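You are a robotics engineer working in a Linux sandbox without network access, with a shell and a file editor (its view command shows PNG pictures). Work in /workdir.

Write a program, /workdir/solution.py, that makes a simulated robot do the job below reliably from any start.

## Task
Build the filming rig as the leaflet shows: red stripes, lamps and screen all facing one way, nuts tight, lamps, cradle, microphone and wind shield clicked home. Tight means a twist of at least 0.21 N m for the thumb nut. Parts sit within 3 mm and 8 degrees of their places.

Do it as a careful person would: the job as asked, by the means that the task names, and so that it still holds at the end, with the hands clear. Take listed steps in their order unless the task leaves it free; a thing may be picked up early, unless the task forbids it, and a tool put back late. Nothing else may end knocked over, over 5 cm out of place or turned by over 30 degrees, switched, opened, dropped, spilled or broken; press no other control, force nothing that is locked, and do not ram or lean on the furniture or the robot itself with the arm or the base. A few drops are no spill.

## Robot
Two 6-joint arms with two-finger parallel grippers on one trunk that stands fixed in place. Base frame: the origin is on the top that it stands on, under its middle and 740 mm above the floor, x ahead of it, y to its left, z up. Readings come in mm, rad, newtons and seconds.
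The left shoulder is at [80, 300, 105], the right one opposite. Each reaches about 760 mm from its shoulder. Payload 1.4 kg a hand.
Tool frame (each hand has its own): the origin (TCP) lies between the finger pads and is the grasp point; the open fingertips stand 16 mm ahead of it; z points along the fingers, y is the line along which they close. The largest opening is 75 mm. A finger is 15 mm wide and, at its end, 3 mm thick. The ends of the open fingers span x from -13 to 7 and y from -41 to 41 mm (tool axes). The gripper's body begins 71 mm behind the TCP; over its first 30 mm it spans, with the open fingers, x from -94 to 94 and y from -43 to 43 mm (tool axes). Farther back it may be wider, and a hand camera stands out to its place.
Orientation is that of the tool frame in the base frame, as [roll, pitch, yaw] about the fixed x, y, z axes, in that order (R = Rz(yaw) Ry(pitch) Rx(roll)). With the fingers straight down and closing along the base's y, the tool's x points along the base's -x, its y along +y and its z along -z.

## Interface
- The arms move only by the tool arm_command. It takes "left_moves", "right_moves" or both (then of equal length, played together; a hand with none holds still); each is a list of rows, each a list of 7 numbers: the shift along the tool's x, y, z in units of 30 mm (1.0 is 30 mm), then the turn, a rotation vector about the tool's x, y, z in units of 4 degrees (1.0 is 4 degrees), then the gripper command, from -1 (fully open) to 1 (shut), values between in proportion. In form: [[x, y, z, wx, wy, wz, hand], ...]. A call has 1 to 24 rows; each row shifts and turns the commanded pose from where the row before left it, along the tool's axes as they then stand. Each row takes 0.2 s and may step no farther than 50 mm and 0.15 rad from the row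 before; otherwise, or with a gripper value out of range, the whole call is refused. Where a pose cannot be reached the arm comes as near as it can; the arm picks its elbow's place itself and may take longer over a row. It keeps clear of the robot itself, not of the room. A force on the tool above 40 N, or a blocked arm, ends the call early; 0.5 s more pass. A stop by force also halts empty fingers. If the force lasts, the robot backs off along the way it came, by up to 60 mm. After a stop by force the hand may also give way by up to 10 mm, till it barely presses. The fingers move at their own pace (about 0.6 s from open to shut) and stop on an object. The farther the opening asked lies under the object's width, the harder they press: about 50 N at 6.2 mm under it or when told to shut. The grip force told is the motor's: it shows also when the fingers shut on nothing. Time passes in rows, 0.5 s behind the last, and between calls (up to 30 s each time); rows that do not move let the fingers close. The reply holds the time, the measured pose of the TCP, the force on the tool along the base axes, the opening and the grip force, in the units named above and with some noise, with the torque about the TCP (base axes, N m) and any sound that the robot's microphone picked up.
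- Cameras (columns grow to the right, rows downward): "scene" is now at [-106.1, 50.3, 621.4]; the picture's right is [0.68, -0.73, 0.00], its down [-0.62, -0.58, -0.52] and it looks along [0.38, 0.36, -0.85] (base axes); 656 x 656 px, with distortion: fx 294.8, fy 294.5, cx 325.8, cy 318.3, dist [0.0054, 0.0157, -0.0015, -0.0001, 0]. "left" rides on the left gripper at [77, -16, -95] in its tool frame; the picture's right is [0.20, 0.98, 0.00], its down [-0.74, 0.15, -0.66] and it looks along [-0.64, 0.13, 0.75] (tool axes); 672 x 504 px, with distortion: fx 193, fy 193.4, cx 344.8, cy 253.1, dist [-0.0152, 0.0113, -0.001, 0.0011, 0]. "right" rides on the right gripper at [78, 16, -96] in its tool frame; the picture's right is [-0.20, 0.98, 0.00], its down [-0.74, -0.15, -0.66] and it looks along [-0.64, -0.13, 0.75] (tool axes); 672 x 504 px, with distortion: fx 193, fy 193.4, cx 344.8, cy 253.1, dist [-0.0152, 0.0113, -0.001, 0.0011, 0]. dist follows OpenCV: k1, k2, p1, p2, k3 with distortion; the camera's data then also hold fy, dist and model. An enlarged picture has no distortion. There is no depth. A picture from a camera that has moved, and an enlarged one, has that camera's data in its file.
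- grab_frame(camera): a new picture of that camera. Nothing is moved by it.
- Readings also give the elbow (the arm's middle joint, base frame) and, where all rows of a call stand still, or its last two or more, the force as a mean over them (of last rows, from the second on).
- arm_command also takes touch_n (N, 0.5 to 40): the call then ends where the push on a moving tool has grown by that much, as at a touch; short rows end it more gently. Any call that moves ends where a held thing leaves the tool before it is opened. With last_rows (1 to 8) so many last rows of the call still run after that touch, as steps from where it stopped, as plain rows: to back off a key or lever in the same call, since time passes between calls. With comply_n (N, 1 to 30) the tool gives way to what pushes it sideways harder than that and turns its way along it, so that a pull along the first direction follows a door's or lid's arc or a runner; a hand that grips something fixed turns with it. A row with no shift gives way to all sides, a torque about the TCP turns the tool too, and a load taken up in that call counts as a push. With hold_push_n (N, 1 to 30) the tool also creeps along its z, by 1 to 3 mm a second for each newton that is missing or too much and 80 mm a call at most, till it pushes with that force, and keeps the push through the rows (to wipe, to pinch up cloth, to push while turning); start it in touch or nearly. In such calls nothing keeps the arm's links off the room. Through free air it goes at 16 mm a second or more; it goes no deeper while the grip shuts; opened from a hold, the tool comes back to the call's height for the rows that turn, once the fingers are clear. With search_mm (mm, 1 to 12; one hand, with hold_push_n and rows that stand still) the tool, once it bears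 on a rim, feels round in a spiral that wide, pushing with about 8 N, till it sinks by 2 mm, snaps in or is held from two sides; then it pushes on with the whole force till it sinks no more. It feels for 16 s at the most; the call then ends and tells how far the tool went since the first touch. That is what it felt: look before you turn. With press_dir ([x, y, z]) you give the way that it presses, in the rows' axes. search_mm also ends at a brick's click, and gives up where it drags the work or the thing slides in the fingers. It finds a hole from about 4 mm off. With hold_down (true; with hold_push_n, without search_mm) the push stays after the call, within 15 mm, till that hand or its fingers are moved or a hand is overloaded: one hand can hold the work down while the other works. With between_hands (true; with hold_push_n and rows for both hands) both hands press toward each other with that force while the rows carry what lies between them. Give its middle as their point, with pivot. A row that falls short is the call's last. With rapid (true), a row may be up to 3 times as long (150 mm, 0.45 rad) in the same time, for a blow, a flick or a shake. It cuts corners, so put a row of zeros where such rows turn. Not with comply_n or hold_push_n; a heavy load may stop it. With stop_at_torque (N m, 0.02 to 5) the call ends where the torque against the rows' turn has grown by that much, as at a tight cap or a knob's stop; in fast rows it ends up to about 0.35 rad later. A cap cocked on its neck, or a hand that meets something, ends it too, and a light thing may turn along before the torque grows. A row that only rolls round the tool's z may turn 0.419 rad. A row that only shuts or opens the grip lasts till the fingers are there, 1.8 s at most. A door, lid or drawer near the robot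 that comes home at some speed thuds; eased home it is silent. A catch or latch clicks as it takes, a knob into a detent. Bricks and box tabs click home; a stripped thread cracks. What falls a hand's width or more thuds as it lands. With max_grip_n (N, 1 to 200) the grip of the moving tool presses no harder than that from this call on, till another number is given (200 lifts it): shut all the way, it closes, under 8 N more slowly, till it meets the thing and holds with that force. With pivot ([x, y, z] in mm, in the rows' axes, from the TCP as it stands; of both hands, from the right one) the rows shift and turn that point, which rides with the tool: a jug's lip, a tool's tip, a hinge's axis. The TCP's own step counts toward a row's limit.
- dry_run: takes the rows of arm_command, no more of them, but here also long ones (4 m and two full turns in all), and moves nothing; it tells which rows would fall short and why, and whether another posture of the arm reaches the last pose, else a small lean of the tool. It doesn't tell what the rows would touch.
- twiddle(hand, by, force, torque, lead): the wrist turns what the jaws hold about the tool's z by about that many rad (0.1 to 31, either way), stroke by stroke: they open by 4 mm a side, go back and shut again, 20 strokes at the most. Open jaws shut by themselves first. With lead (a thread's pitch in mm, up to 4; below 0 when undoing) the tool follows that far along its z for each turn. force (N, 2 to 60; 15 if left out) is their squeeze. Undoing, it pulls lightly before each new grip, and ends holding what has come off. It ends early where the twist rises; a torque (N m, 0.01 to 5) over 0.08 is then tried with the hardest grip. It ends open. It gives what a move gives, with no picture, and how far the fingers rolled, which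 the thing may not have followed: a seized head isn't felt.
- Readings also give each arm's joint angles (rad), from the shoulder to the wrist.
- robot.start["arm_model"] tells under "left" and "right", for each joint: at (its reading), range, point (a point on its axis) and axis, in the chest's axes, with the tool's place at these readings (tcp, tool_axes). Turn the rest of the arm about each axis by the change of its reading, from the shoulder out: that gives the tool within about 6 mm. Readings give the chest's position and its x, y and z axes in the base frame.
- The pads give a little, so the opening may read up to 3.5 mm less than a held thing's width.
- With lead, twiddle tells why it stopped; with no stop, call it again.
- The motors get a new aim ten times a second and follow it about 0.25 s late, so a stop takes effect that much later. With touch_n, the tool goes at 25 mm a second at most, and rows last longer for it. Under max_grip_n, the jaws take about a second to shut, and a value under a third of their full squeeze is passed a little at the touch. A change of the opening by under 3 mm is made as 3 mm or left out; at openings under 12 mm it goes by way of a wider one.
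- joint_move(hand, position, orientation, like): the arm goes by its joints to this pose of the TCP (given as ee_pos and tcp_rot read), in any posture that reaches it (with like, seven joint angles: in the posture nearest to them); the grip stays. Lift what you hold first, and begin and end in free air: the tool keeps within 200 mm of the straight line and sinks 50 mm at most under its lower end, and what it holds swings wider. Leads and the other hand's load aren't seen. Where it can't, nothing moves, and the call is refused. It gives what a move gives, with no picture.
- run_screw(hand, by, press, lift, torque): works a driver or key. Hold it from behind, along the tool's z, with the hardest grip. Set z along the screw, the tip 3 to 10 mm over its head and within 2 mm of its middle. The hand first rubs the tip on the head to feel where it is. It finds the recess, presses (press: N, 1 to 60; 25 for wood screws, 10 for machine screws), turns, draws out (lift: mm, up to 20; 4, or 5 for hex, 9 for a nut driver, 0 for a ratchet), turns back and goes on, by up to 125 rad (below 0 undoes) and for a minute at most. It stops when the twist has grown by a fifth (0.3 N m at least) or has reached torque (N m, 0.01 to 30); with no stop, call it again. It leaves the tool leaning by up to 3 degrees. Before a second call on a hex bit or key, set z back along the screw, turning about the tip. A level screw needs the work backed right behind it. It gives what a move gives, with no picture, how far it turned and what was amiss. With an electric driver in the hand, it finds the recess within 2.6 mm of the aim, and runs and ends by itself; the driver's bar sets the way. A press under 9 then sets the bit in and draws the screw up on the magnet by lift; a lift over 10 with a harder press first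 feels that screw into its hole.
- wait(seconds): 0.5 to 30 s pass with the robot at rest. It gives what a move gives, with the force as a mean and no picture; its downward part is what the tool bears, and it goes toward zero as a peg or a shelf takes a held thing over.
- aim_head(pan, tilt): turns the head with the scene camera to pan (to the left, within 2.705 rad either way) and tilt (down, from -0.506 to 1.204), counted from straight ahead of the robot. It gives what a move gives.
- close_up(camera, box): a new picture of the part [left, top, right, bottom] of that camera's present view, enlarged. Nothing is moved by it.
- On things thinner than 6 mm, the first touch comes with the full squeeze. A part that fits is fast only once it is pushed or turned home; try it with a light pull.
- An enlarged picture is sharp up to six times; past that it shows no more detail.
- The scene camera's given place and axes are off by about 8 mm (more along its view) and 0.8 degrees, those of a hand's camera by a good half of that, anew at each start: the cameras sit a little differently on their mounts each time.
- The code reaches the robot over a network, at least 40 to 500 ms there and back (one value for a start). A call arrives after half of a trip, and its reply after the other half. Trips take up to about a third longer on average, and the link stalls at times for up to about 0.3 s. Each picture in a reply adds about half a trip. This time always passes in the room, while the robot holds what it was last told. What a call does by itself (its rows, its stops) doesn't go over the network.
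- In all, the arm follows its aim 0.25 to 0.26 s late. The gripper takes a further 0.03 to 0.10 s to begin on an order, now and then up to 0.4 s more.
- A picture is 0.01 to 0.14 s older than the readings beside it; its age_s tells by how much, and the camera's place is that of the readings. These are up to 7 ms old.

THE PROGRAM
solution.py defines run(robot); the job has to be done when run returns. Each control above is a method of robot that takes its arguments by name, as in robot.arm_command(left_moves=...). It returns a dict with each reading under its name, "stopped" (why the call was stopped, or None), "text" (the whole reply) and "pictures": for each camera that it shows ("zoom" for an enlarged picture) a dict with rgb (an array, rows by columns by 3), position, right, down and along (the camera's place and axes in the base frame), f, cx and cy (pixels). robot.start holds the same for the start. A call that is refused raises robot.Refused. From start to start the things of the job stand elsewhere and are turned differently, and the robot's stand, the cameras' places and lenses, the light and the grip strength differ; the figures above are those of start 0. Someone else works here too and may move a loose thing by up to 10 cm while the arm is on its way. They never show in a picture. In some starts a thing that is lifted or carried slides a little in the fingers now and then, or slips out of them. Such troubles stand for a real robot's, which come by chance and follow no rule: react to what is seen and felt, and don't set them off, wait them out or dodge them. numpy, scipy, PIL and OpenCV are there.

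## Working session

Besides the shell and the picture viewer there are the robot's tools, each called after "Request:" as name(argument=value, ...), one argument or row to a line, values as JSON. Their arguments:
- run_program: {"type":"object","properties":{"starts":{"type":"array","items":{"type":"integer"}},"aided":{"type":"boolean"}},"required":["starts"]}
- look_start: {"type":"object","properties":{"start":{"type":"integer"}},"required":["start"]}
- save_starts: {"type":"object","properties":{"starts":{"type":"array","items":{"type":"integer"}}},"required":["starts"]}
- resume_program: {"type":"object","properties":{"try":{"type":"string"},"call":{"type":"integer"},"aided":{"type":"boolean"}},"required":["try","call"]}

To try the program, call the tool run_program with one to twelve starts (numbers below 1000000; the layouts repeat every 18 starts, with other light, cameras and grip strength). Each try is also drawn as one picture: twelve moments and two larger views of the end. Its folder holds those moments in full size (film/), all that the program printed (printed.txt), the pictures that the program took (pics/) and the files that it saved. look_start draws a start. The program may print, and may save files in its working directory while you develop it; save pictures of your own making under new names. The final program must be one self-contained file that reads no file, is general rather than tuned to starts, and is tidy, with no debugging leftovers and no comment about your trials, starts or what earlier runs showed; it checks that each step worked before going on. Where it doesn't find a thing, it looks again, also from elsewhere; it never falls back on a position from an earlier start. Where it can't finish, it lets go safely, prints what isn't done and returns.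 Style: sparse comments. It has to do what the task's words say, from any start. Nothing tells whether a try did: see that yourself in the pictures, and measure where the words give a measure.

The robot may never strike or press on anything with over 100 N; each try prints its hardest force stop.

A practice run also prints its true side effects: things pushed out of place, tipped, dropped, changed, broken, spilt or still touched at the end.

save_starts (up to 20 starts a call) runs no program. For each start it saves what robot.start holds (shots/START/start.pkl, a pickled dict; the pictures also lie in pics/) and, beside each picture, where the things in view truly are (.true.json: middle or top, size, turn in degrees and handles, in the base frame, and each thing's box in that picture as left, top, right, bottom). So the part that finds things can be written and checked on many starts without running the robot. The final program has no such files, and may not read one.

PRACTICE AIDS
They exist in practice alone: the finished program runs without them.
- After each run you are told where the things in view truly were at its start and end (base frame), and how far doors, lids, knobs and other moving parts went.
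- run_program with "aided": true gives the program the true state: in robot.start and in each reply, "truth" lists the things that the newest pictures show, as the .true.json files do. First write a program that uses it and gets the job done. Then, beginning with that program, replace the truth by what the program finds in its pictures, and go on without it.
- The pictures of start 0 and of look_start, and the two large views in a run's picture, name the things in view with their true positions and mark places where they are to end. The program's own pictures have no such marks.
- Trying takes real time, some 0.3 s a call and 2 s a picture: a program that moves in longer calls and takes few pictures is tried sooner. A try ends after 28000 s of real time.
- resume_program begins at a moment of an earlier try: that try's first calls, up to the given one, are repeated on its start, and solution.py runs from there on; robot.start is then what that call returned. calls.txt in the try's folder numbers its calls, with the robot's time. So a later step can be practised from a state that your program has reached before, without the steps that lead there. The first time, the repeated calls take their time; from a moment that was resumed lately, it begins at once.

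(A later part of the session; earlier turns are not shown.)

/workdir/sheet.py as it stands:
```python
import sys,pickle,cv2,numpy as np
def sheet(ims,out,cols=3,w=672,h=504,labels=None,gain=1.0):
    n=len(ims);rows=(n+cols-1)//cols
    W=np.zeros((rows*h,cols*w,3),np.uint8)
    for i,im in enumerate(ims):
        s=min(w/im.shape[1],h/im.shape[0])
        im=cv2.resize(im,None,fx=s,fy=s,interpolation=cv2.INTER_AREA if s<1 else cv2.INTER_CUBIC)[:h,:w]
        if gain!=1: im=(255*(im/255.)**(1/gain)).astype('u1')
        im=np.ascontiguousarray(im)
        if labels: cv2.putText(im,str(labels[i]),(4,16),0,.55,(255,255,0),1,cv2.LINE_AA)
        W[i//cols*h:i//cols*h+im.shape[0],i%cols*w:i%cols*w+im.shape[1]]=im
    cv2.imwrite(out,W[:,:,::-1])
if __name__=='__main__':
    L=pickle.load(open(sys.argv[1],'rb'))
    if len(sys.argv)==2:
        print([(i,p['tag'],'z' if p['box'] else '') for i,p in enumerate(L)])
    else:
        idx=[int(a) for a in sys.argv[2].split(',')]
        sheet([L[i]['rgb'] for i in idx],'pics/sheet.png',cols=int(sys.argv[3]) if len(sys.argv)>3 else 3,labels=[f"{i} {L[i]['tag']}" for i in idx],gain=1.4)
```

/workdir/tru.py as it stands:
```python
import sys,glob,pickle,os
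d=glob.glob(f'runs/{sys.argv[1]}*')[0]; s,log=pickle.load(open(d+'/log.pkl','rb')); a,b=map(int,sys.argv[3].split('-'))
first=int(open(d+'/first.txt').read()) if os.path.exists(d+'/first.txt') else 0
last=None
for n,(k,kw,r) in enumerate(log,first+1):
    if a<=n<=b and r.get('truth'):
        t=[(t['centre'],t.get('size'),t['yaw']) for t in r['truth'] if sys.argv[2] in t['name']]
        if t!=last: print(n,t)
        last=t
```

```bash
cd /workdir; sed -n 120,200p dev.py; cat tr.py; cat ov.py; grep -n "==\|Trouble\|SLIP\|FAILED" runs/029_start56/dev.txt | head -60
```

```text
        def persistent_load(s,k): return R if k=='robot' else SHAPES[k]
    R.n=n
    d=glob.glob(f'/workdir/runs/{run}*')[0]; B=U(open(d+f'/ck{n:04d}.pkl','rb')).load()
    if not hasattr(B,'head'):
        for a,e in B.eyes.items(): e.robot,e.name=R,a.side
        keep=R.start; R.start=pickle.load(open(d+'/log.pkl','rb'))[0]
        B.head=Eye(R,B.world,'scene',B.world.add('head',None,pose_of(R.start['pictures']['scene']),8,0.8)); R.start=keep
        B.world.loosen(B.head.camera,0,(0,0,3),frame(B.left.chain.foot))
    for a in B.arms: a.settled=False
    return B
def extra(r): return [l for l in r['text'].split('\n') if l and not l.startswith(('left_','right_','chest','head','time','left joints','right joints','truth'))]
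def st(a,tag=''):
    print(f'  [{STATE["R"].n}] t{a.reply["time_s"]:.0f} {tag} read',a.read[:3,3].round(1),'lead',between(a.read,a.aim)[:3].round(1),'F',a.reply[a.side+'_force'],'gap',a.gap,*extra(a.reply))
def rel(body,seat):
    d=between(seat,body.pose); return d[:3].round(2),(d[3:]/DEG).round(1)
def offline(run,n):
    """Builder from checkpoint n with a replay of the later calls."""
    import glob
    d=glob.glob(f'/workdir/runs/{run}*')[0]; rp=Replay(d+'/log.pkl'); R=Proxy(rp)
    first=int(open(d+'/first.txt').read()) if os.path.exists(d+'/first.txt') else 0
    os.makedirs('/tmp/ov',exist_ok=True); STATE['out']='/tmp/ov'; hook(R)
    B=restore(R,run,n); rp.i=n-first
    for a in B.arms: a.settled=False
    return B,R
def feed(B,R,upto,look=None):
    """Feeds logged replies to the world without planning; look(view) is called for each picture."""
    rp=R._r
    while R.n<upto and rp.i<len(rp.rec):
        k,kw,r=rp.rec[rp.i]; a=B.right if ('right_moves' in kw or kw.get('camera')=='right' or kw.get('hand')=='right') else B.left
        if k=='wait':
            r=R.wait(**kw)
            for a in B.arms: a.take(r); a.settled=True
        elif kw.get('camera')=='scene': B.look_with_head(B.phone)
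        elif k in('grab_frame','close_up'):
            (look or B.look)(a,None if k=='grab_frame' else np.zeros((1,3)))
        else: a.take(getattr(R,k)(**kw))
import sys,glob,re
for d in sorted(glob.glob(f'runs/{sys.argv[1]}*')):
    print(d[5:]); last=''; n=0; out=[]
    for l in open(d+'/dev.txt'):
        if m:=re.match(r'\s*\[(\d+)\]',l): n=m.group(1)
        if l.startswith('Trouble with') or 'FALLEN' in l or 'no click' in l or 'SLIP' in l or l.startswith('Stopped'):
            t=re.sub(r'stopped in row \d+ |; the commanded.*|Trouble with the ','',l.strip())[:90]
            if t!=last: out.append(f'{n}:{t}')
            else: out[-1]+='+'
            last=t
    for o in out: print('   ',o)
import sys,glob,cv2
from sheet import sheet
d=sys.argv[1] if sys.argv[1].startswith('/') else glob.glob(f'runs/{sys.argv[1]}*')[0]
fs=sorted(glob.glob(d+'/ov*.jpg'))
if len(sys.argv)<3: print([int(f[-8:-4]) for f in fs]); sys.exit()
sel=[]
for a in sys.argv[2].split(','):
    lo,hi=(a.split('-')*2)[:2]; sel+=[f for f in fs if int(lo)<=int(f[-8:-4])<=int(hi)]
sel=sel[:12];c=int(sys.argv[3]) if len(sys.argv)>3 else min(3,len(sel))
sheet([cv2.imread(f)[:,:,::-1] for f in sel],'pics/sheet.png',cols=c,labels=[f[-8:-4] for f in sel])
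25:== [27] t=66 survey
43:SLIP (forced) row 12
45:Trouble with the remote: it has slipped out.
46:== [51] t=108 remote trouble
105:Trouble with the remote: it is not between the fingers.
106:== [98] t=216 remote trouble
152:Trouble with the remote: it is not between the fingers.
153:== [123] t=267 remote trouble
170:Trouble with the remote: it is not between the fingers.
171:== [134] t=283 remote trouble
255:Trouble with the remote: it is not between the fingers.
256:== [175] t=375 remote trouble
318:Trouble with the remote: it is not between the fingers.
319:FAILED 0 the remote cannot be set in 205
320:== [205] t=436 0 remote failed
358:== [247] t=500 1 microphone done
406:== [301] t=578 2 shield done
454:== [353] t=659 3 tube done
502:== [406] t=746 4 tube done
524:SLIP (forced) row 1
526:Trouble with the bar: it has slipped out.
527:== [430] t=787 bar trouble
613:== [494] t=936 5 bar done
631:SLIP (forced) row 0
633:Trouble with the nut: it has slipped out.
634:== [518] t=977 nut trouble
863:== [783] t=1531 6 nut done
881:SLIP (forced) row 9
883:Trouble with the nut: it has slipped out.
884:== [805] t=1563 nut trouble
1440:== [1258] t=2538 7 nut done
```

```bash
cd /workdir; sed -n 46,172p runs/029_start56/dev.txt | cut -c1-170; python3 tru.py 029_start56 remote 40-205 | awk 'NR%6==1' | cut -c1-200; python3 ov.py 029_start56
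```

```text
== [51] t=108 remote trouble
  [52] t110 recover2/recover/grip at [302. 305.  85.] F [ 0. -0.  0.] gap 11.8 0.1
  [54] t116 look_from_above/travel2/travel at [253. 303. 203.] F [ 1. -0.  2.] gap 11.8 0.0
   [56] fit base+0 0.69 moved [ 0.3 -0.6 -0.3] 0.2deg 0.7s
  [58] t128 look_from_above/travel2/travel at [285. 278. 205.] F [-3.  1. -3.] gap 11.8 0.1
   [60] fit base+0 0.76 moved [-0.7 -1.6 -0.1] 0.4deg 0.6s
   [61] fit base+0 0.79 moved [0.4 0.2 0.2] 0.1deg 0.3s
   [61] fit remote+0 0.38 moved [-0.5 -0.8 -1. ] 7.2deg 0.4s
   [61] fit remote+0 0.66 moved [ 2.4 -0.9 -4.4] 11.9deg 0.4s
   [61] fit remote+0 0.23 moved [1.8 1.8 0.7] 5.5deg 0.4s
   [61] fit remote+0 0.48 moved [-0.4  2.7 -0.5] 6.2deg 0.4s
   [61] fit remote+0 0.64 moved [ 3.1 -0.6 -4.7] 14.9deg 0.3s
   [61] fit remote+0 0.40 moved [-2.6  1.9  0. ] 6.3deg 0.5s
   [61] fit remote+0 0.69 moved [-0.5 -0.2 -0. ] 1.5deg 0.6s
   [61] fit remote+0 0.41 moved [ 1.4 -0.4 -0.4] 3.4deg 0.7s
   [61] fit remote+0 0.43 moved [-1.5 -1.1  3.5] 9.2deg 0.6s
   [61] fit remote+0 0.42 moved [ 4.3 -1.3 -9.4] 7.3deg 0.4s
   [61] fit remote+0 0.39 moved [-0.3  0.3 -1.3] 7.5deg 0.6s
   [61] agreement remote 0.68
  [63] t142 look_from_above/travel2/travel at [275. 212. 205.] F [ 0.  0. -0.] gap 11.8 0.1
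   [65] fit base+0 0.73 moved [-0.3  0.4  0.3] 0.1deg 1.5s
   [66] fit base+0 0.75 moved [-0.   0.4  0. ] 0.0deg 0.9s
   [66] fit remote+0 0.69 moved [ 0.8  1.3 -0.7] 0.9deg 0.5s
   [66] fit remote+0 0.69 moved [ 0.8  1.3 -0.6] 0.9deg 0.4s
   [66] fit remote+0 0.52 moved [ -3.4 -13.7  -8.9] 12.1deg 0.4s
   [66] fit remote+0 0.51 moved [-1.3 -7.2 -3.9] 14.0deg 0.3s
   [66] fit remote+0 0.66 moved [-0.2 -5.2 -0.7] 6.8deg 0.4s
   [66] fit remote+0 0.43 moved [-1.7 -5.7 -2.6] 21.3deg 0.5s
   [66] fit remote+0 0.47 moved [-2.  -7.9 -1.3] 12.2deg 0.5s
   [66] agreement remote 0.74
  [68] t154 make_way/travel2/travel at [239. 597. 182.] F [-1. -3. -3.] gap 11.8 0.1
  [71] t161 look_from_above/travel2/travel at [206. -83. 205.] F [1. 0. 1.] gap 75.1 0.2
   [73] fit base+0 0.74 moved [0.1 0.3 0.2] 0.1deg 0.3s
   [73] fit remote+0 0.76 moved [ 0.1 -0.1  0.5] 0.3deg 0.2s
  [75] t170 look_from_above/travel2/travel at [266.   8. 206.] F [-1. -1. -1.] gap 75.1 0.0
   [77] fit base+0 0.74 moved [0.8 0.  0.6] 0.1deg 0.6s
   [77] fit remote+0 0.84 moved [0.1 1.3 1.5] 0.4deg 0.3s
  [79] t179 look_from_above/travel2/travel at [253. 105. 203.] F [4. 4. 2.] gap 75.1 0.0
   [81] fit base+0 0.74 moved [-0.2 -0.5  0.3] 0.3deg 0.4s
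   [81] fit remote+0 0.76 moved [ 0.  -0.7  0.1] 0.3deg 0.1s
  [83] t187 look_from_above/travel2/travel at [184. 103. 203.] F [-0.  2.  0.] gap 75.1 0.0
   [85] fit base+0 0.69 moved [-1.9 -0.2  0.2] 0.2deg 0.7s
   [85] fit remote+0 0.78 moved [0.2 1.6 1.7] 0.5deg 0.2s
  [87] t199 make_way/travel2/travel at [ 411. -297.  150.] F [2. 1. 1.] gap 75.1 0.1
  [90] t208 approach/travel2/travel at [308. 226.  46.] F [ 2. -0.  1.] gap 65.1 0.0
   [92] fit base+0 0.68 moved [-0.7 -1.   0.5] 0.2deg 0.5s
   [92] fit remote+0 0.53 moved [ 0.1  0.7 -0.3] 0.2deg 0.1s
  [93] t211 pick/move/follow at [307. 225.  40.] F [1. 0. 0.] gap 65.1 0.1
   [95] fit base+0 0.84 moved [0.  0.1 0. ] 0.0deg 0.1s
   [95] fit remote+0 0.66 moved [-0.9 -0.2  1.1] 0.3deg 0.1s
   [95] agreement remote 0.68
   [95] fit remote+0 0.67 moved [-0.1  0.   0.1] 0.1deg 0.1s
   [95] agreement remote 0.69
  [96] t214 seize/move/follow at [306. 224.  23.] F [3. 0. 0.] gap 65.1 0.1
   [98] fit base+0 0.85 moved [-0.8  0.1  0. ] 0.1deg 0.1s
   [98] fit remote+0 0.43 moved [-0. -0.  0.] 0.0deg 0.2s
   [98] agreement remote 0.41
   [98] fit remote+0 0.44 moved [-0. -0.  0.] 0.0deg 0.1s
   [98] agreement remote 0.41
Trouble with the remote: it is not between the fingers.
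== [98] t=216 remote trouble
  [99] t219 rise/move/follow at [307. 224.  58.] F [-1. -0. -2.] gap 65.1 0.2
  [101] t223 look_from_above/travel2/travel at [259. 240. 202.] F [-1. -0. -2.] gap 65.1 0.1
   [103] fit base+0 0.70 moved [ 0.4 -0.9 -0.4] 0.1deg 0.3s
  [105] t234 look_from_above/travel2/travel at [293. 269. 205.] F [ 2. -0.  2.] gap 65.1 0.1
   [107] fit base+0 0.78 moved [-0.8 -0.3 -0.1] 0.1deg 0.2s
   [108] fit base+0 0.87 moved [0.5 0.1 0.1] 0.1deg 0.1s
   [108] fit remote+0 0.26 moved [-0.1 -0.7 -1.4] 2.0deg 0.2s
   [108] fit remote+0 0.61 moved [-1.9 -0.1 -3. ] 10.3deg 0.2s
   [108] fit remote+0 0.46 moved [1.8 1.4 0.7] 3.0deg 0.2s
   [108] fit remote+0 0.35 moved [ 1.6 -0.1  0.7] 3.2deg 0.2s
   [108] fit remote+0 0.33 moved [ 0.4  0.2 -1.2] 5.6deg 0.2s
   [108] fit remote+0 0.45 moved [-1.   1.1  1. ] 4.7deg 0.2s
   [108] fit remote+0 0.44 moved [-2.2 -0.1 -4.9] 9.6deg 0.2s
   [108] fit remote+0 0.44 moved [ 0.6 -0.9 -4. ] 21.0deg 0.2s
   [108] fit remote+0 0.49 moved [  5.9  -2.3 -11.8] 18.2deg 0.2s
   [108] fit remote+0 0.47 moved [ 5.  -3.5 -9.9] 10.1deg 0.2s
   [108] fit remote+0 0.26 moved [-0.1 -0.7 -1.4] 2.0deg 0.2s
   [108] fit remote+0 0.66 moved [ 0.5  0.4 -0.1] 1.1deg 0.2s
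   [108] agreement remote 0.68
  [110] t247 look_from_above/travel2/travel at [283. 210. 206.] F [ 1. -0.  2.] gap 65.1 0.0
   [112] fit base+0 0.74 moved [-0.2 -0.2  0.4] 0.1deg 0.2s
   [113] fit base+0 0.86 moved [ 0.1  0.6 -0. ] 0.2deg 0.2s
   [113] fit remote+0 0.71 moved [ 0.2  0.3 -0.1] 0.4deg 0.4s
   [113] fit remote+0 0.43 moved [-0.8 -8.9  1.6] 3.5deg 0.4s
   [113] fit remote+0 0.39 moved [ -0.9  -6.4 -10.5] 1.8deg 0.3s
   [113] fit remote+0 0.30 moved [-2.3 -1.6 -1.2] 8.7deg 0.3s
   [113] fit remote+0 0.27 moved [-3.1 -1.3 -3.5] 9.4deg 0.4s
   [113] fit remote+0 0.18 moved [1.7 1.  0.4] 3.5deg 0.5s
   [113] fit remote+0 0.54 moved [-1.4 -0.4 -8.6] 20.8deg 0.2s
   [113] agreement remote 0.75
  [115] t258 approach/travel2/travel at [307. 224.  49.] F [ 0. -1.  1.] gap 65.1 0.0
   [117] fit base+0 0.68 moved [-0.2 -0.3  0. ] 0.1deg 0.8s
   [117] fit remote+0 0.58 moved [-0.1 -0.7  0.1] 0.2deg 0.3s
  [118] t262 pick/move/follow at [307. 224.  39.] F [-1.  0.  0.] gap 65.1 0.0
   [120] fit base+0 0.84 moved [-0.   0.2  0.1] 0.0deg 0.1s
   [120] fit remote+0 0.65 moved [-0.6  0.4  0.8] 0.1deg 0.1s
   [120] agreement remote 0.67
   [120] fit remote+0 0.66 moved [-0.1  0.   0.2] 0.1deg 0.1s
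   [120] agreement remote 0.68
  [121] t265 seize/move/follow at [305. 225.  21.] F [ 3.  0. -0.] gap 65.1 0.0
   [123] fit base+0 0.86 moved [0.1 0.3 0.1] 0.1deg 0.0s
   [123] fit remote+0 0.53 moved [ 0.1 -0.2 -0. ] 0.1deg 0.1s
   [123] agreement remote 0.56
   [123] fit remote+0 0.53 moved [ 0. -0. -0.] 0.0deg 0.1s
   [123] agreement remote 0.56
Trouble with the remote: it is not between the fingers.
== [123] t=267 remote trouble
  [124] t270 rise/move/follow at [305. 224.  57.] F [-0. -0. -1.] gap 65.1 0.1
  [126] t274 approach/travel2/travel at [308. 224.  49.] F [-1. -0.  1.] gap 65.1 0.2
   [128] fit base+0 0.69 moved [-0.3 -0.2 -0.3] 0.1deg 0.3s
   [128] fit remote+0 0.58 moved [-0.1 -0.2  0. ] 0.1deg 0.1s
  [129] t278 pick/move/follow at [306. 224.  39.] F [ 1. -1.  1.] gap 65.1 0.0
   [131] fit base+0 0.85 moved [0.2 0.2 0.1] 0.1deg 0.1s
   [131] fit remote+0 0.60 moved [-0.2  0.2  0.3] 0.0deg 0.1s
   [131] agreement remote 0.62
   [131] fit remote+0 0.61 moved [-0.1  0.   0.1] 0.0deg 0.1s
   [131] agreement remote 0.63
  [132] t282 seize/move/follow at [306. 224.  23.] F [-3.  1.  2.] gap 65.1 0.0
   [134] fit base+0 0.86 moved [-0.1  0.2  0. ] 0.0deg 0.0s
   [134] fit remote+0 0.38 moved [-0. -0.  0.] 0.0deg 0.1s
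   [134] agreement remote 0.40
   [134] fit remote+0 0.37 moved [-0. -0.  0.] 0.0deg 0.1s
   [134] agreement remote 0.40
Trouble with the remote: it is not between the fingers.
== [134] t=283 remote trouble
  [135] t286 rise/move/follow at [306. 224.  58.] F [ 1.  1. -1.] gap 65.1 0.1
40 [([408.0, 3.0, 9.0], [50.0, 30.0, 18.0], 126.0)]
[5, 9, 14, 18, 22, 27, 32, 35, 38, 46, 56, 60, 61, 65, 66, 73, 77, 81, 85, 92, 95, 98, 103, 107, 108, 112, 113, 117, 120, 123, 128, 131, 134, 139, 143, 144, 148, 149, 154, 155, 159, 160, 164, 165, 169, 172, 175, 180, 184, 185, 189, 190, 194, 195, 199, 202, 205, 212, 215, 218, 224, 228, 231, 234, 247, 251, 254, 257, 263, 267, 270, 273, 285, 286, 290, 301, 305, 308, 311, 319, 324, 327, 330, 352, 353, 358, 361, 364, 372, 376, 379, 382, 405, 406, 412, 415, 418, 426, 435, 439, 440, 444, 445, 450, 453, 456, 466, 470, 473, 476, 493, 494, 499, 502, 505, 513, 523, 527, 531, 536, 541, 545, 549, 554, 559, 564, 568, 572, 577, 582, 587, 588, 592, 596, 600, 601, 606, 611, 612, 618, 621, 624, 630, 634, 637, 640, 650, 654, 655, 660, 667, 674, 682, 689, 697, 704, 711, 718, 726, 734, 741, 748, 756, 764, 773, 787, 790, 793, 801, 810, 814, 815, 819, 820, 824, 828, 833, 838, 839, 843, 847, 848, 852, 853, 857, 861, 862, 866, 870, 871, 875, 879, 880, 884, 888, 889, 893, 897, 898, 902, 903, 907, 908, 912, 916, 917, 921, 925, 930, 935, 936, 940, 941, 946, 950, 951, 955, 959, 964, 969, 974, 975, 979, 983, 984, 988, 989, 994, 998, 999, 1003, 1004, 1009, 1010, 1014, 1015, 1019, 1020, 1025, 1029, 1030, 1034, 1035, 1040, 1044, 1045, 1049, 1050, 1054, 1055, 1060, 1064, 1065, 1070, 1074, 1078, 1079, 1084, 1089, 1090, 1096, 1099, 1102, 1108, 1112, 1115, 1118, 1130, 1134, 1135, 1140, 1147, 1155, 1162, 1169, 1177, 1184, 1191, 1198, 1205, 1212, 1219, 1226, 1233, 1240, 1248]
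```

```bash
cd /workdir; python3 ov.py 029_start56 61,66,92,95,98,123 3
```

```text
(no output)
```

View /workdir/pics/sheet.png

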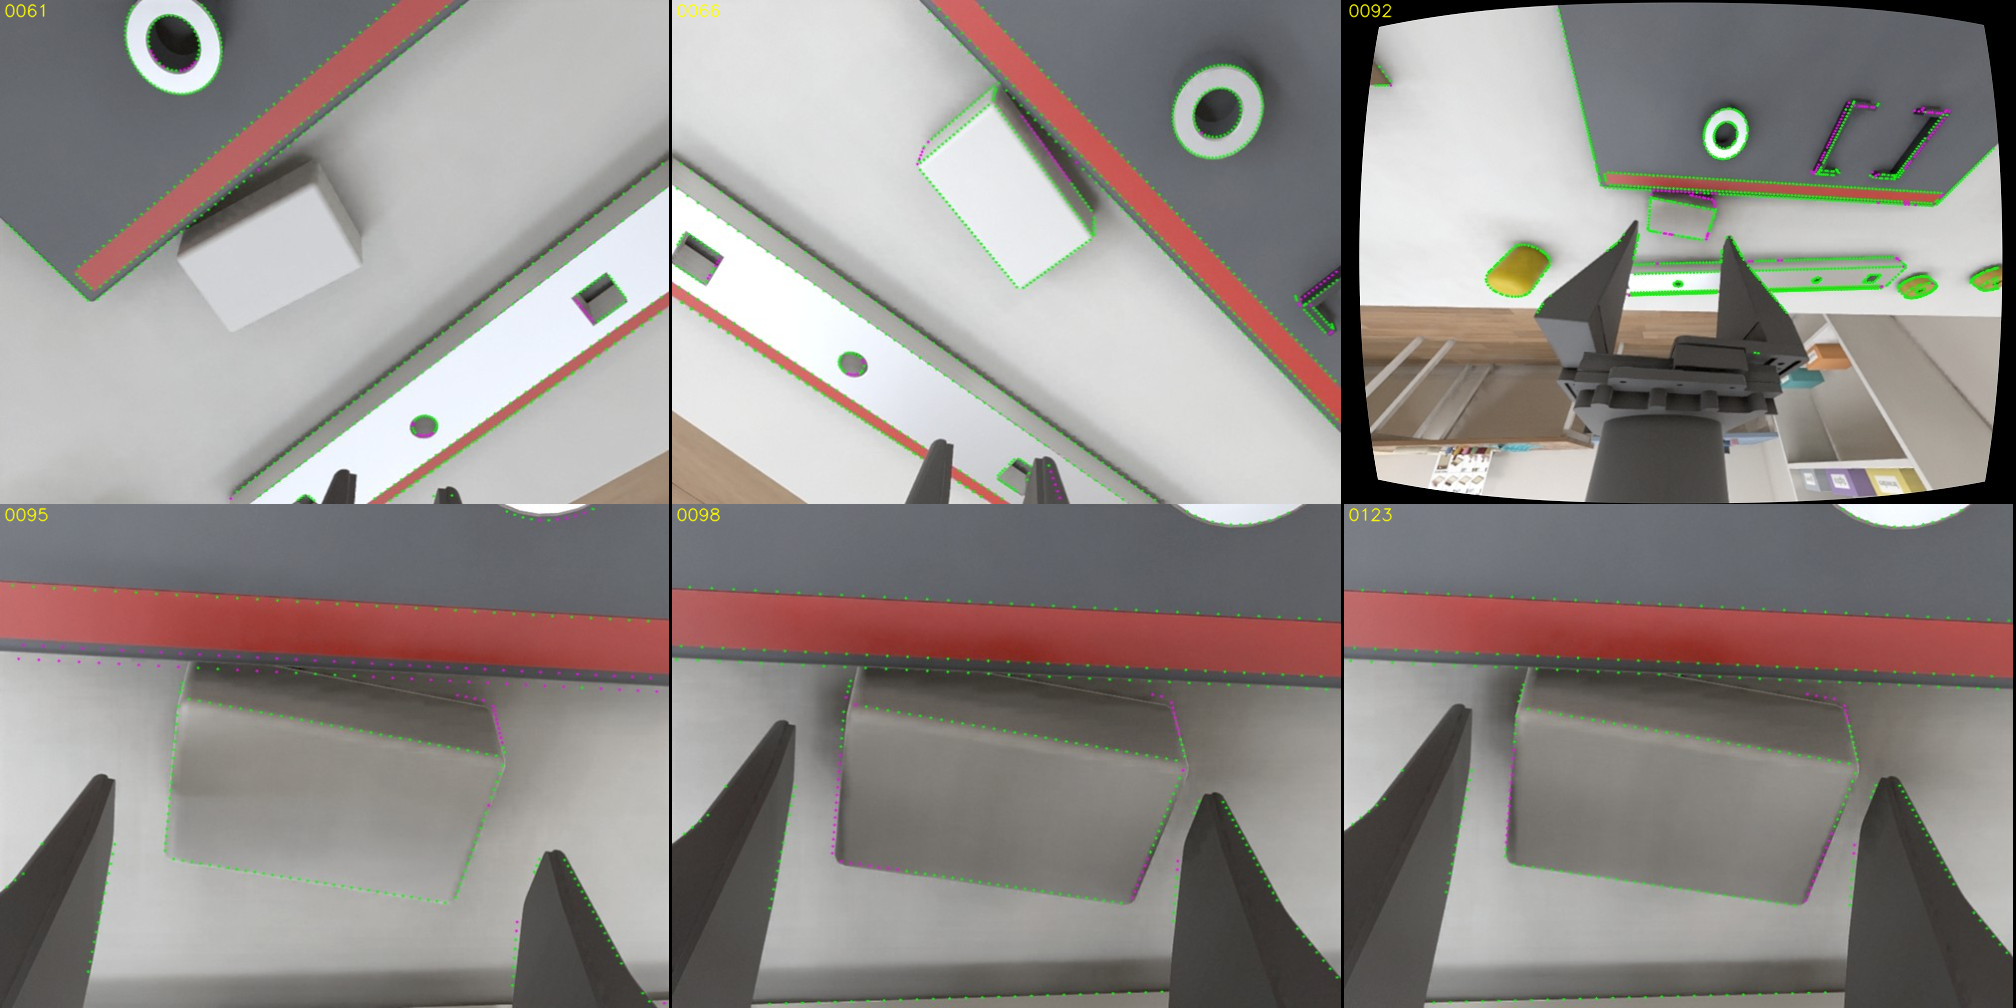

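```bash
cd /workdir; grep -n "==\|Trouble\|SLIP\|FAILED" runs/029_start68/dev.txt | head -20; awk '/remote trouble/{c++} c>=1&&c<=2' runs/029_start68/dev.txt | grep -v "fit base" | cut -c1-150 | tail -60
```

```text
25:== [27] t=76 survey
44:SLIP (forced) row 10
46:Trouble with the remote: it has slipped out.
47:== [50] t=113 remote trouble
131:Trouble with the remote: the other hand does not see it.
132:== [121] t=253 remote trouble
142:Trouble with the remote: the other hand does not see it.
143:== [134] t=279 remote trouble
153:Trouble with the remote: the other hand does not see it.
154:== [147] t=306 remote trouble
164:Trouble with the remote: the other hand does not see it.
165:== [160] t=332 remote trouble
175:Trouble with the remote: the other hand does not see it.
176:FAILED 0 the remote cannot be set in 173
177:== [173] t=358 0 remote failed
178:== [173] t=358 remote trouble
224:== [230] t=447 1 microphone done
277:== [291] t=525 2 shield done
324:== [342] t=604 3 tube done
370:== [393] t=679 4 tube done
   [65] fit remote+0 0.42 moved [-0.3 -1.8  1.5] 6.7deg 0.3s
   [65] fit remote+0 0.43 moved [2.  4.4 5. ] 31.2deg 0.3s
   [65] fit remote+0 0.38 moved [-0.6 -1.7  0.3] 5.4deg 0.3s
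   [65] fit remote+0 0.34 moved [-0.8 -3.6  1.3] 4.2deg 0.2s
   [65] fit remote+0 0.43 moved [ 9.6 -2.9  0.5] 22.3deg 0.2s
   [65] agreement remote 0.76
  [67] t156 look_from_above/travel2/travel at [404. 145. 206.] F [ 0. -0.  2.] gap 12.0 0.0
   [70] fit remote+0 0.81 moved [ 0.1  0.7 -0.1] 2.5deg 0.4s
   [70] fit remote+0 0.51 moved [-8.7  8.9 -3.3] 6.8deg 0.6s
   [70] fit remote+0 0.56 moved [-1.5 -0.3  2.9] 16.5deg 0.4s
   [70] fit remote+0 0.35 moved [-4.4  2.8 -0.4] 4.8deg 0.7s
   [70] fit remote+0 0.27 moved [-2.3 -4.5 -8.2] 28.0deg 0.6s
   [70] fit remote+0 0.50 moved [-4.9  4.9 12. ] 17.1deg 0.8s
   [70] fit remote+0 0.47 moved [ 4.4 -2.2  3.4] 22.0deg 0.5s
   [70] fit remote+0 0.32 moved [-2.6  6.  -0.1] 3.0deg 0.6s
   [70] agreement remote 0.85
  [72] t168 make_way/travel2/travel at [238. 600. 179.] F [1. 1. 2.] gap 12.0 0.0
  [75] t175 look_from_above/travel2/travel at [206. -82. 203.] F [ 0. -0.  1.] gap 75.2 0.1
   [77] fit remote+0 0.55 moved [ 0.3 -0.2  0.7] 0.4deg 0.2s
  [79] t183 look_from_above/travel2/travel at [268.   9. 207.] F [1. 0. 2.] gap 75.2 0.2
   [81] fit remote+0 0.69 moved [-0.4 -0.  -0.2] 0.2deg 0.1s
  [83] t191 look_from_above/travel2/travel at [253. 101. 206.] F [-1. -2. -1.] gap 75.2 0.0
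   [85] fit remote+0 0.72 moved [ 0.2 -0.6  0.2] 0.2deg 0.1s
  [87] t199 look_from_above/travel2/travel at [186. 104. 203.] F [-2. -4. -4.] gap 75.2 0.1
   [89] fit remote+0 0.71 moved [0.3 0.2 0. ] 0.2deg 0.3s
  [91] t209 approach/travel2/travel at [414. 173. 108.] F [-2. -7. -1.] gap 64.8 0.0
   [93] fit remote+0 0.82 moved [-1.5 -0.3  0.3] 0.2deg 0.1s
  [95] t215 approach/travel2/travel at [415. 173.  66.] F [-0.  0.  0.] gap 64.8 0.1
   [97] fit remote+0 0.83 moved [ 0.1  0.3 -0. ] 0.1deg 0.1s
  [98] t218 pick/move/follow at [415. 171.  51.] F [-2. -5.  0.] gap 64.8 0.1
   [100] fit remote+0 0.90 moved [ 0.1 -0.1  0.1] 0.0deg 0.0s
   [100] agreement remote 0.92
   [100] agreement remote 0.92
  [101] t221 seize/move/follow at [414. 172.  39.] F [-1. -5.  0.] gap 64.8 0.1
   [103] fit remote+0 0.90 moved [-0.4  0.1 -0. ] 0.0deg 0.1s
   [103] agreement remote 0.92
   [103] agreement remote 0.92
  [104] t223 settle/move/follow at [415. 172.  39.] F [1. 2. 4.] gap 65.2 0.6
  [106] t226 settle/move/follow at [416. 172.  39.] F [1. 5. 4.] gap 65.2 0.4
  [108] t228 pick/seize/grip at [416. 172.  38.] F [-3. -8.  5.] gap 48.8 56.6
  [109] t230 rise/move/follow at [414. 173.  57.] F [ 0. -1. -2.] gap 48.8 56.8
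   [111] fit remote+0 0.87 moved [ 1.5 -0.6 -2.1] 3.4deg 0.1s
  [114] t241 hand_over/travel2/travel at [302.   7. 234.] F [2. 0. 1.] gap 48.8 56.8
   [116] fit remote+0 0.77 moved [0.1 0.3 0. ] 0.3deg 0.1s
  [119] t252 hand_over/travel2/travel at [271. 104. 279.] F [1. 0. 1.] gap 46.0 0.0
   [121] fit remote+0 0.49 moved [ 0. -0. -0.] 0.0deg 0.6s
   [121] agreement remote 0.27
   [121] fit remote+0 0.42 moved [ 0. -0. -0.] 0.0deg 0.1s
   [121] agreement remote 0.27
Trouble with the remote: the other hand does not see it.
== [121] t=253 remote trouble
  [124] t263 make_way/travel2/travel at [242. 599. 178.] F [-1. -1. -1.] gap 46.0 0.0
  [127] t267 hand_over/travel2/travel at [300.   5. 236.] F [1. 1. 0.] gap 48.8 56.6
   [129] fit remote+0 0.81 moved [ 0.1  0.2 -0.1] 0.5deg 0.2s
  [132] t278 hand_over/travel2/travel at [268. 101. 283.] F [1. 0. 0.] gap 46.0 0.1
   [134] fit remote+0 0.41 moved [ 0. -0. -0.] 0.0deg 0.8s
   [134] agreement remote 0.27
   [134] fit remote+0 0.39 moved [ 0. -0. -0.] 0.0deg 0.1s
   [134] agreement remote 0.27
Trouble with the remote: the other hand does not see it.
```

```bash
cd /workdir; python3 ov.py 029_start68 111,116,121,134 2
```

```text
(no output)
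```

View /workdir/pics/sheet.png

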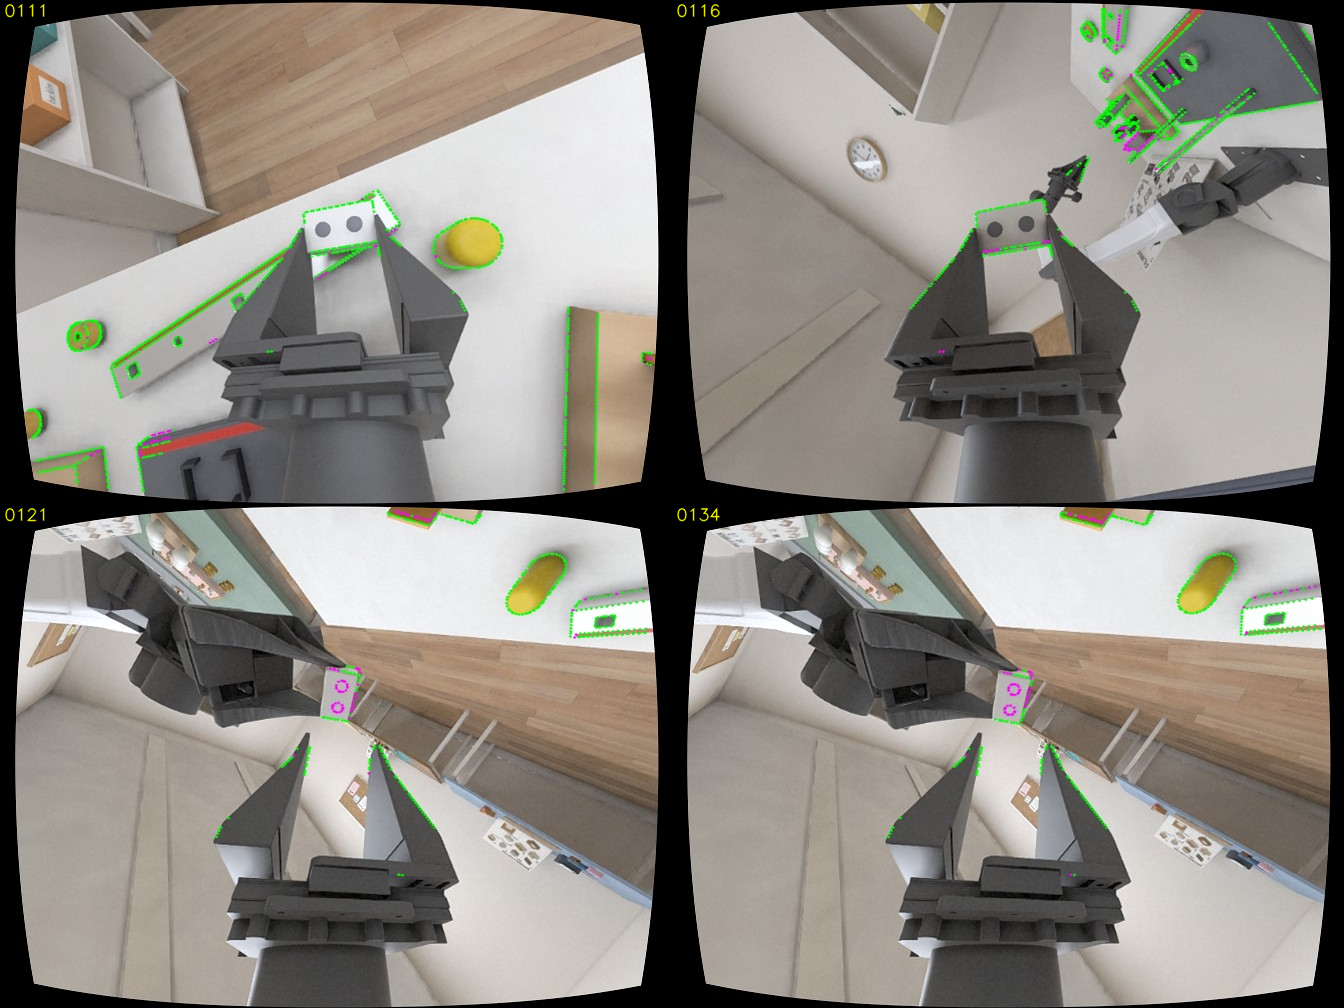

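```bash
cd /workdir; python3 ov.py 029_start68 65,70,97,100 2; grep -n "\[65\] fit remote" runs/029_start68/dev.txt; grep -n '"remote"' src/*.py | cut -c1-220; grep -n "def remote" -A8 src/25_models.py
```

```text
68:   [65] fit remote+0 0.37 moved [-0.8 -1.7 -0. ] 5.0deg 0.3s
69:   [65] fit remote+0 0.42 moved [-0.2  0.3 -0.9] 4.1deg 0.5s
70:   [65] fit remote+0 0.41 moved [ 1.2 -3.1  0.4] 7.0deg 0.5s
71:   [65] fit remote+0 0.33 moved [6.6 2.3 5.1] 14.9deg 0.6s
72:   [65] fit remote+0 0.43 moved [ 2.  -4.3  1. ] 9.6deg 0.3s
73:   [65] fit remote+0 0.83 moved [ 2.6 -2.3  7.9] 25.1deg 0.3s
74:   [65] fit remote+0 0.42 moved [-0.3 -1.8  1.5] 6.7deg 0.3s
75:   [65] fit remote+0 0.43 moved [2.  4.4 5. ] 31.2deg 0.3s
76:   [65] fit remote+0 0.38 moved [-0.6 -1.7  0.3] 5.4deg 0.3s
77:   [65] fit remote+0 0.34 moved [-0.8 -3.6  1.3] 4.2deg 0.2s
78:   [65] fit remote+0 0.43 moved [ 9.6 -2.9  0.5] 22.3deg 0.2s
src/25_models.py:128:    "remote": Shape().box(both(14.6), both(24.6), (0, 17.9), "light")
src/60_eye.py:7:    "remote": (18, range(-90, 90, 15), [("grey", both(4), both(4, -11)), ("grey", both(4), both(4, 11))]),
src/60_eye.py:151:            turns = (0, 90, 180, 270) if "tray" in body.kind else (0, 180) if body.kind in ("bar", "remote") else (0,)
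src/65_grasp.py:47:    "remote": Part(holds(29.5, [(0, 0, 19)], ACROSS, (0, 10, -10, 20)),
src/68_scene.py:23:        self.base, self.bar, self.remote, self.shield = map(world.add, ("base", "bar", "remote", "shield"))
```

View /workdir/pics/sheet.png

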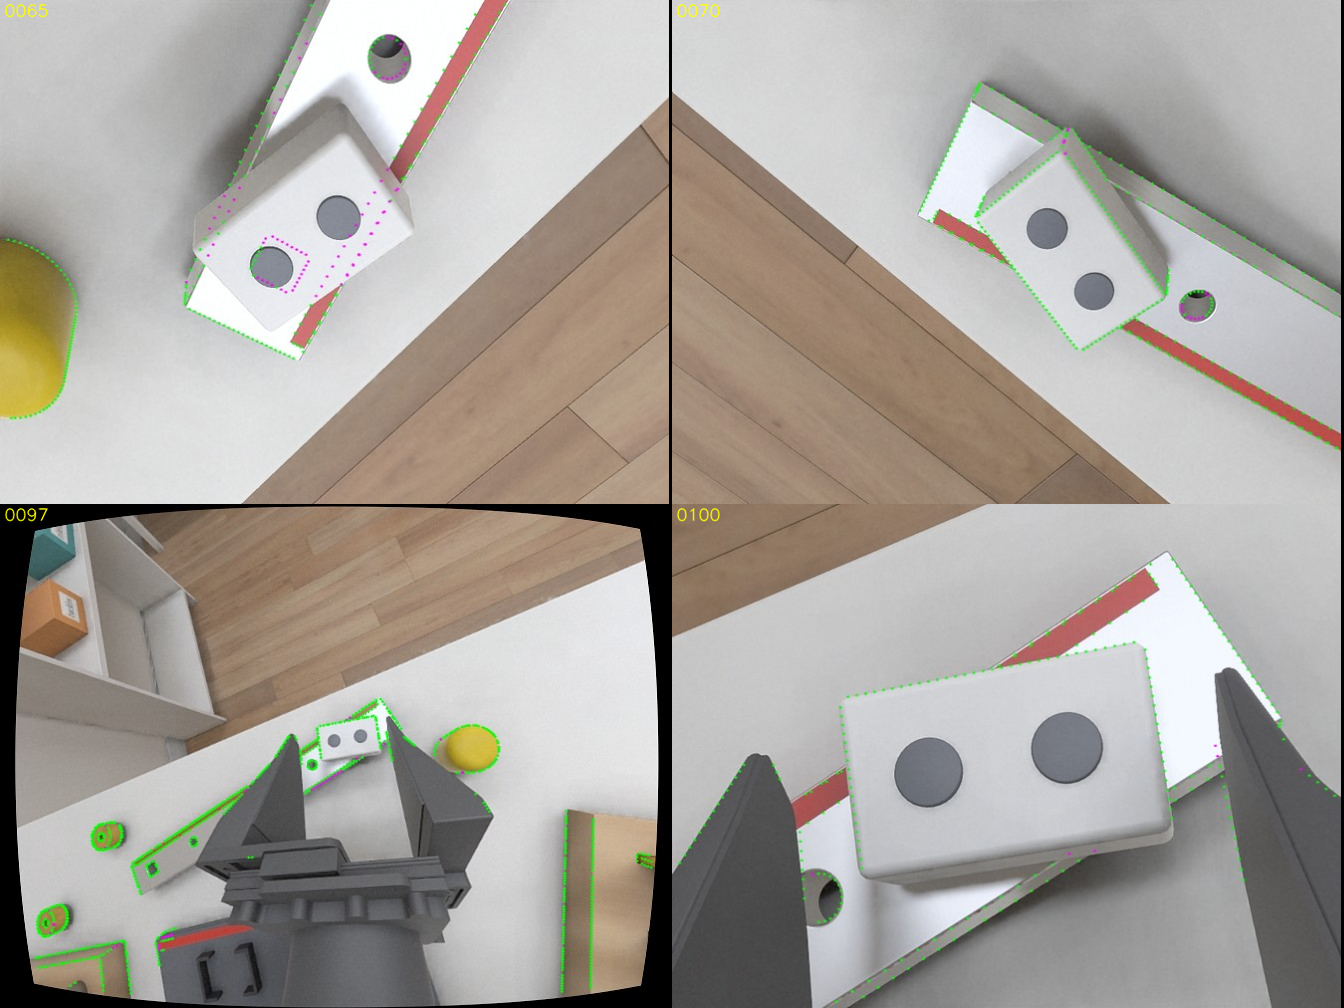

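```bash
cd /workdir; grep -n "==\|Trouble\|SLIP\|FAILED" runs/029_start62/dev.txt | cut -c1-150 | head -50
```

```text
25:== [27] t=70 survey
43:SLIP (forced) row 10
45:Trouble with the remote: it has slipped out.
46:== [49] t=109 remote trouble
144:Trouble with the remote: it has to be picked up anew.
145:== [122] t=272 remote trouble
173:Trouble with the remote: it has to be picked up anew.
174:== [159] t=338 remote trouble
213:== [207] t=410 0 remote done
251:== [251] t=482 1 microphone done
301:== [305] t=561 2 shield done
345:== [353] t=636 3 tube done
392:== [405] t=718 4 tube done
415:SLIP (forced) row 12
417:Trouble with the bar: it has slipped out.
418:== [427] t=754 bar trouble
496:== [484] t=872 5 bar done
517:SLIP (forced) row 10
519:Trouble with the nut: it has slipped out.
520:== [504] t=906 nut trouble
584:Trouble with the nut: something is in the hand's way.
585:== [551] t=1018 nut trouble
587:Trouble with the nut: there is no clear way for the arm.
588:== [552] t=1022 nut trouble
590:Trouble with the nut: there is no clear way for the arm.
591:== [553] t=1029 nut trouble
592:Trouble with the nut: there is no clear way for the arm.
593:== [553] t=1029 nut trouble
594:Trouble with the nut: there is no clear way for the arm.
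595:FAILED 6 the nut cannot be set in 553
596:== [553] t=1029 6 nut failed
614:SLIP (forced) row 5
616:Trouble with the nut: it has slipped out.
617:== [578] t=1083 nut trouble
849:== [825] t=1577 7 nut done
```

```bash
cd /workdir; sed -n 545,596p runs/029_start62/dev.txt | cut -c1-170; python3 ov.py 029_start62 520-553 3
```

```text
   [528] fit nut+0 0.15 moved [ 1.2 -2.7 -4.4] 6.9deg 0.3s
   [528] agreement nut 0.92
  [530] t963 look_from_above/travel2/travel at [293. 313. 204.] F [-1. -0. -1.] gap 12.0 0.1
   [532] fit base+6 0.70 moved [1.5 0.5 0. ] 0.1deg 0.3s
  [534] t972 look_from_above/travel2/travel at [188. 385. 206.] F [1. 0. 0.] gap 12.0 0.0
   [536] fit base+6 0.80 moved [ 0.1  0.3 -0.1] 0.1deg 0.3s
  [538] t981 look_from_above/travel2/travel at [215. 329. 205.] F [0. 2. 2.] gap 12.0 0.1
   [540] fit base+6 0.76 moved [ 0.  -0.7 -0.1] 0.1deg 0.7s
   [541] fit base+6 0.76 moved [-0.3  0.6  0.5] 0.1deg 0.3s
   [541] fit nut+0 0.85 moved [ 2.1 -0.7  0.9] 10.3deg 0.2s
   [541] fit nut+0 0.85 moved [ 1.8 -1.2  0.8] 8.9deg 0.3s
   [541] fit nut+0 0.83 moved [ 1.8 -1.7  0.1] 13.2deg 0.4s
   [541] fit nut+0 0.86 moved [ 1.9 -0.1  1.3] 7.5deg 0.2s
   [541] fit nut+0 0.80 moved [-3.6 -0.6 -0.4] 13.9deg 0.2s
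   [541] fit nut+0 0.85 moved [-3.3 -0.1  0.5] 11.2deg 0.2s
   [541] fit nut+0 0.85 moved [-2.8 -0.2  1. ] 10.3deg 0.3s
   [541] fit nut+0 0.81 moved [-4.  -0.7 -0.4] 15.9deg 0.2s
   [541] fit nut+0 0.64 moved [-0.5 -0.3  5.6] 10.9deg 0.2s
   [541] fit nut+0 0.64 moved [-0.5 -0.4  5.7] 11.1deg 0.3s
   [541] fit nut+0 0.85 moved [ 2.2 -0.7  0.8] 10.9deg 0.3s
   [541] fit nut+0 0.16 moved [  6.5  -5.3 -11. ] 10.8deg 0.3s
   [541] agreement nut 0.92
  [544] t996 look_from_above/travel2/travel at [216. 420. 205.] F [-0.  1.  1.] gap 12.0 0.1
   [546] fit base+6 0.75 moved [ 0.1 -1.1 -0.1] 0.1deg 0.4s
   [547] fit base+6 0.77 moved [ 0.7 -0.4 -0. ] 0.2deg 1.0s
   [547] fit nut+0 0.89 moved [-0.6  0.9  0.9] 4.8deg 0.3s
   [547] fit nut+0 0.89 moved [-0.5  0.8  0.7] 4.9deg 0.3s
   [547] fit nut+0 0.89 moved [-0.1  0.9  0.6] 4.5deg 0.3s
   [547] fit nut+0 0.89 moved [-0.3  1.   1. ] 4.3deg 0.4s
   [547] fit nut+0 0.89 moved [-0.2  0.9  1. ] 4.5deg 0.3s
   [547] fit nut+0 0.89 moved [-0.   0.9  0.5] 4.5deg 0.3s
   [547] fit nut+0 0.89 moved [-0.1  1.1  0.9] 4.3deg 0.3s
   [547] fit nut+0 0.89 moved [-0.9  0.7  1.2] 5.1deg 0.3s
   [547] fit nut+0 0.88 moved [-0.8  0.9  1. ] 4.7deg 0.3s
   [547] fit nut+0 0.64 moved [0.2 2.3 1.4] 4.7deg 0.4s
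   [547] fit nut+0 0.64 moved [0.4 2.2 1. ] 5.0deg 0.5s
   [547] agreement nut 0.94
  [549] t1011 approach/travel2/travel at [279. 470. 404.] F [-1.  0. -2.] gap 45.0 0.1
  [550] t1016 approach/travel2/travel at [287. 391.  97.] F [16. -2. 18.] gap 43.4 0.1
Trouble with the nut: something is in the hand's way.
== [551] t=1018 nut trouble
  [552] t1022 rise/move/follow at [286. 392. 135.] F [-0. -0. -1.] gap 45.0 0.1
Trouble with the nut: there is no clear way for the arm.
== [552] t=1022 nut trouble
  [553] t1029 rise/move/follow at [286. 392. 172.] F [ 1.  0. -1.] gap 45.0 0.1
Trouble with the nut: there is no clear way for the arm.
== [553] t=1029 nut trouble
Trouble with the nut: there is no clear way for the arm.
== [553] t=1029 nut trouble
Trouble with the nut: there is no clear way for the arm.
FAILED 6 the nut cannot be set in 553
== [553] t=1029 6 nut failed
```

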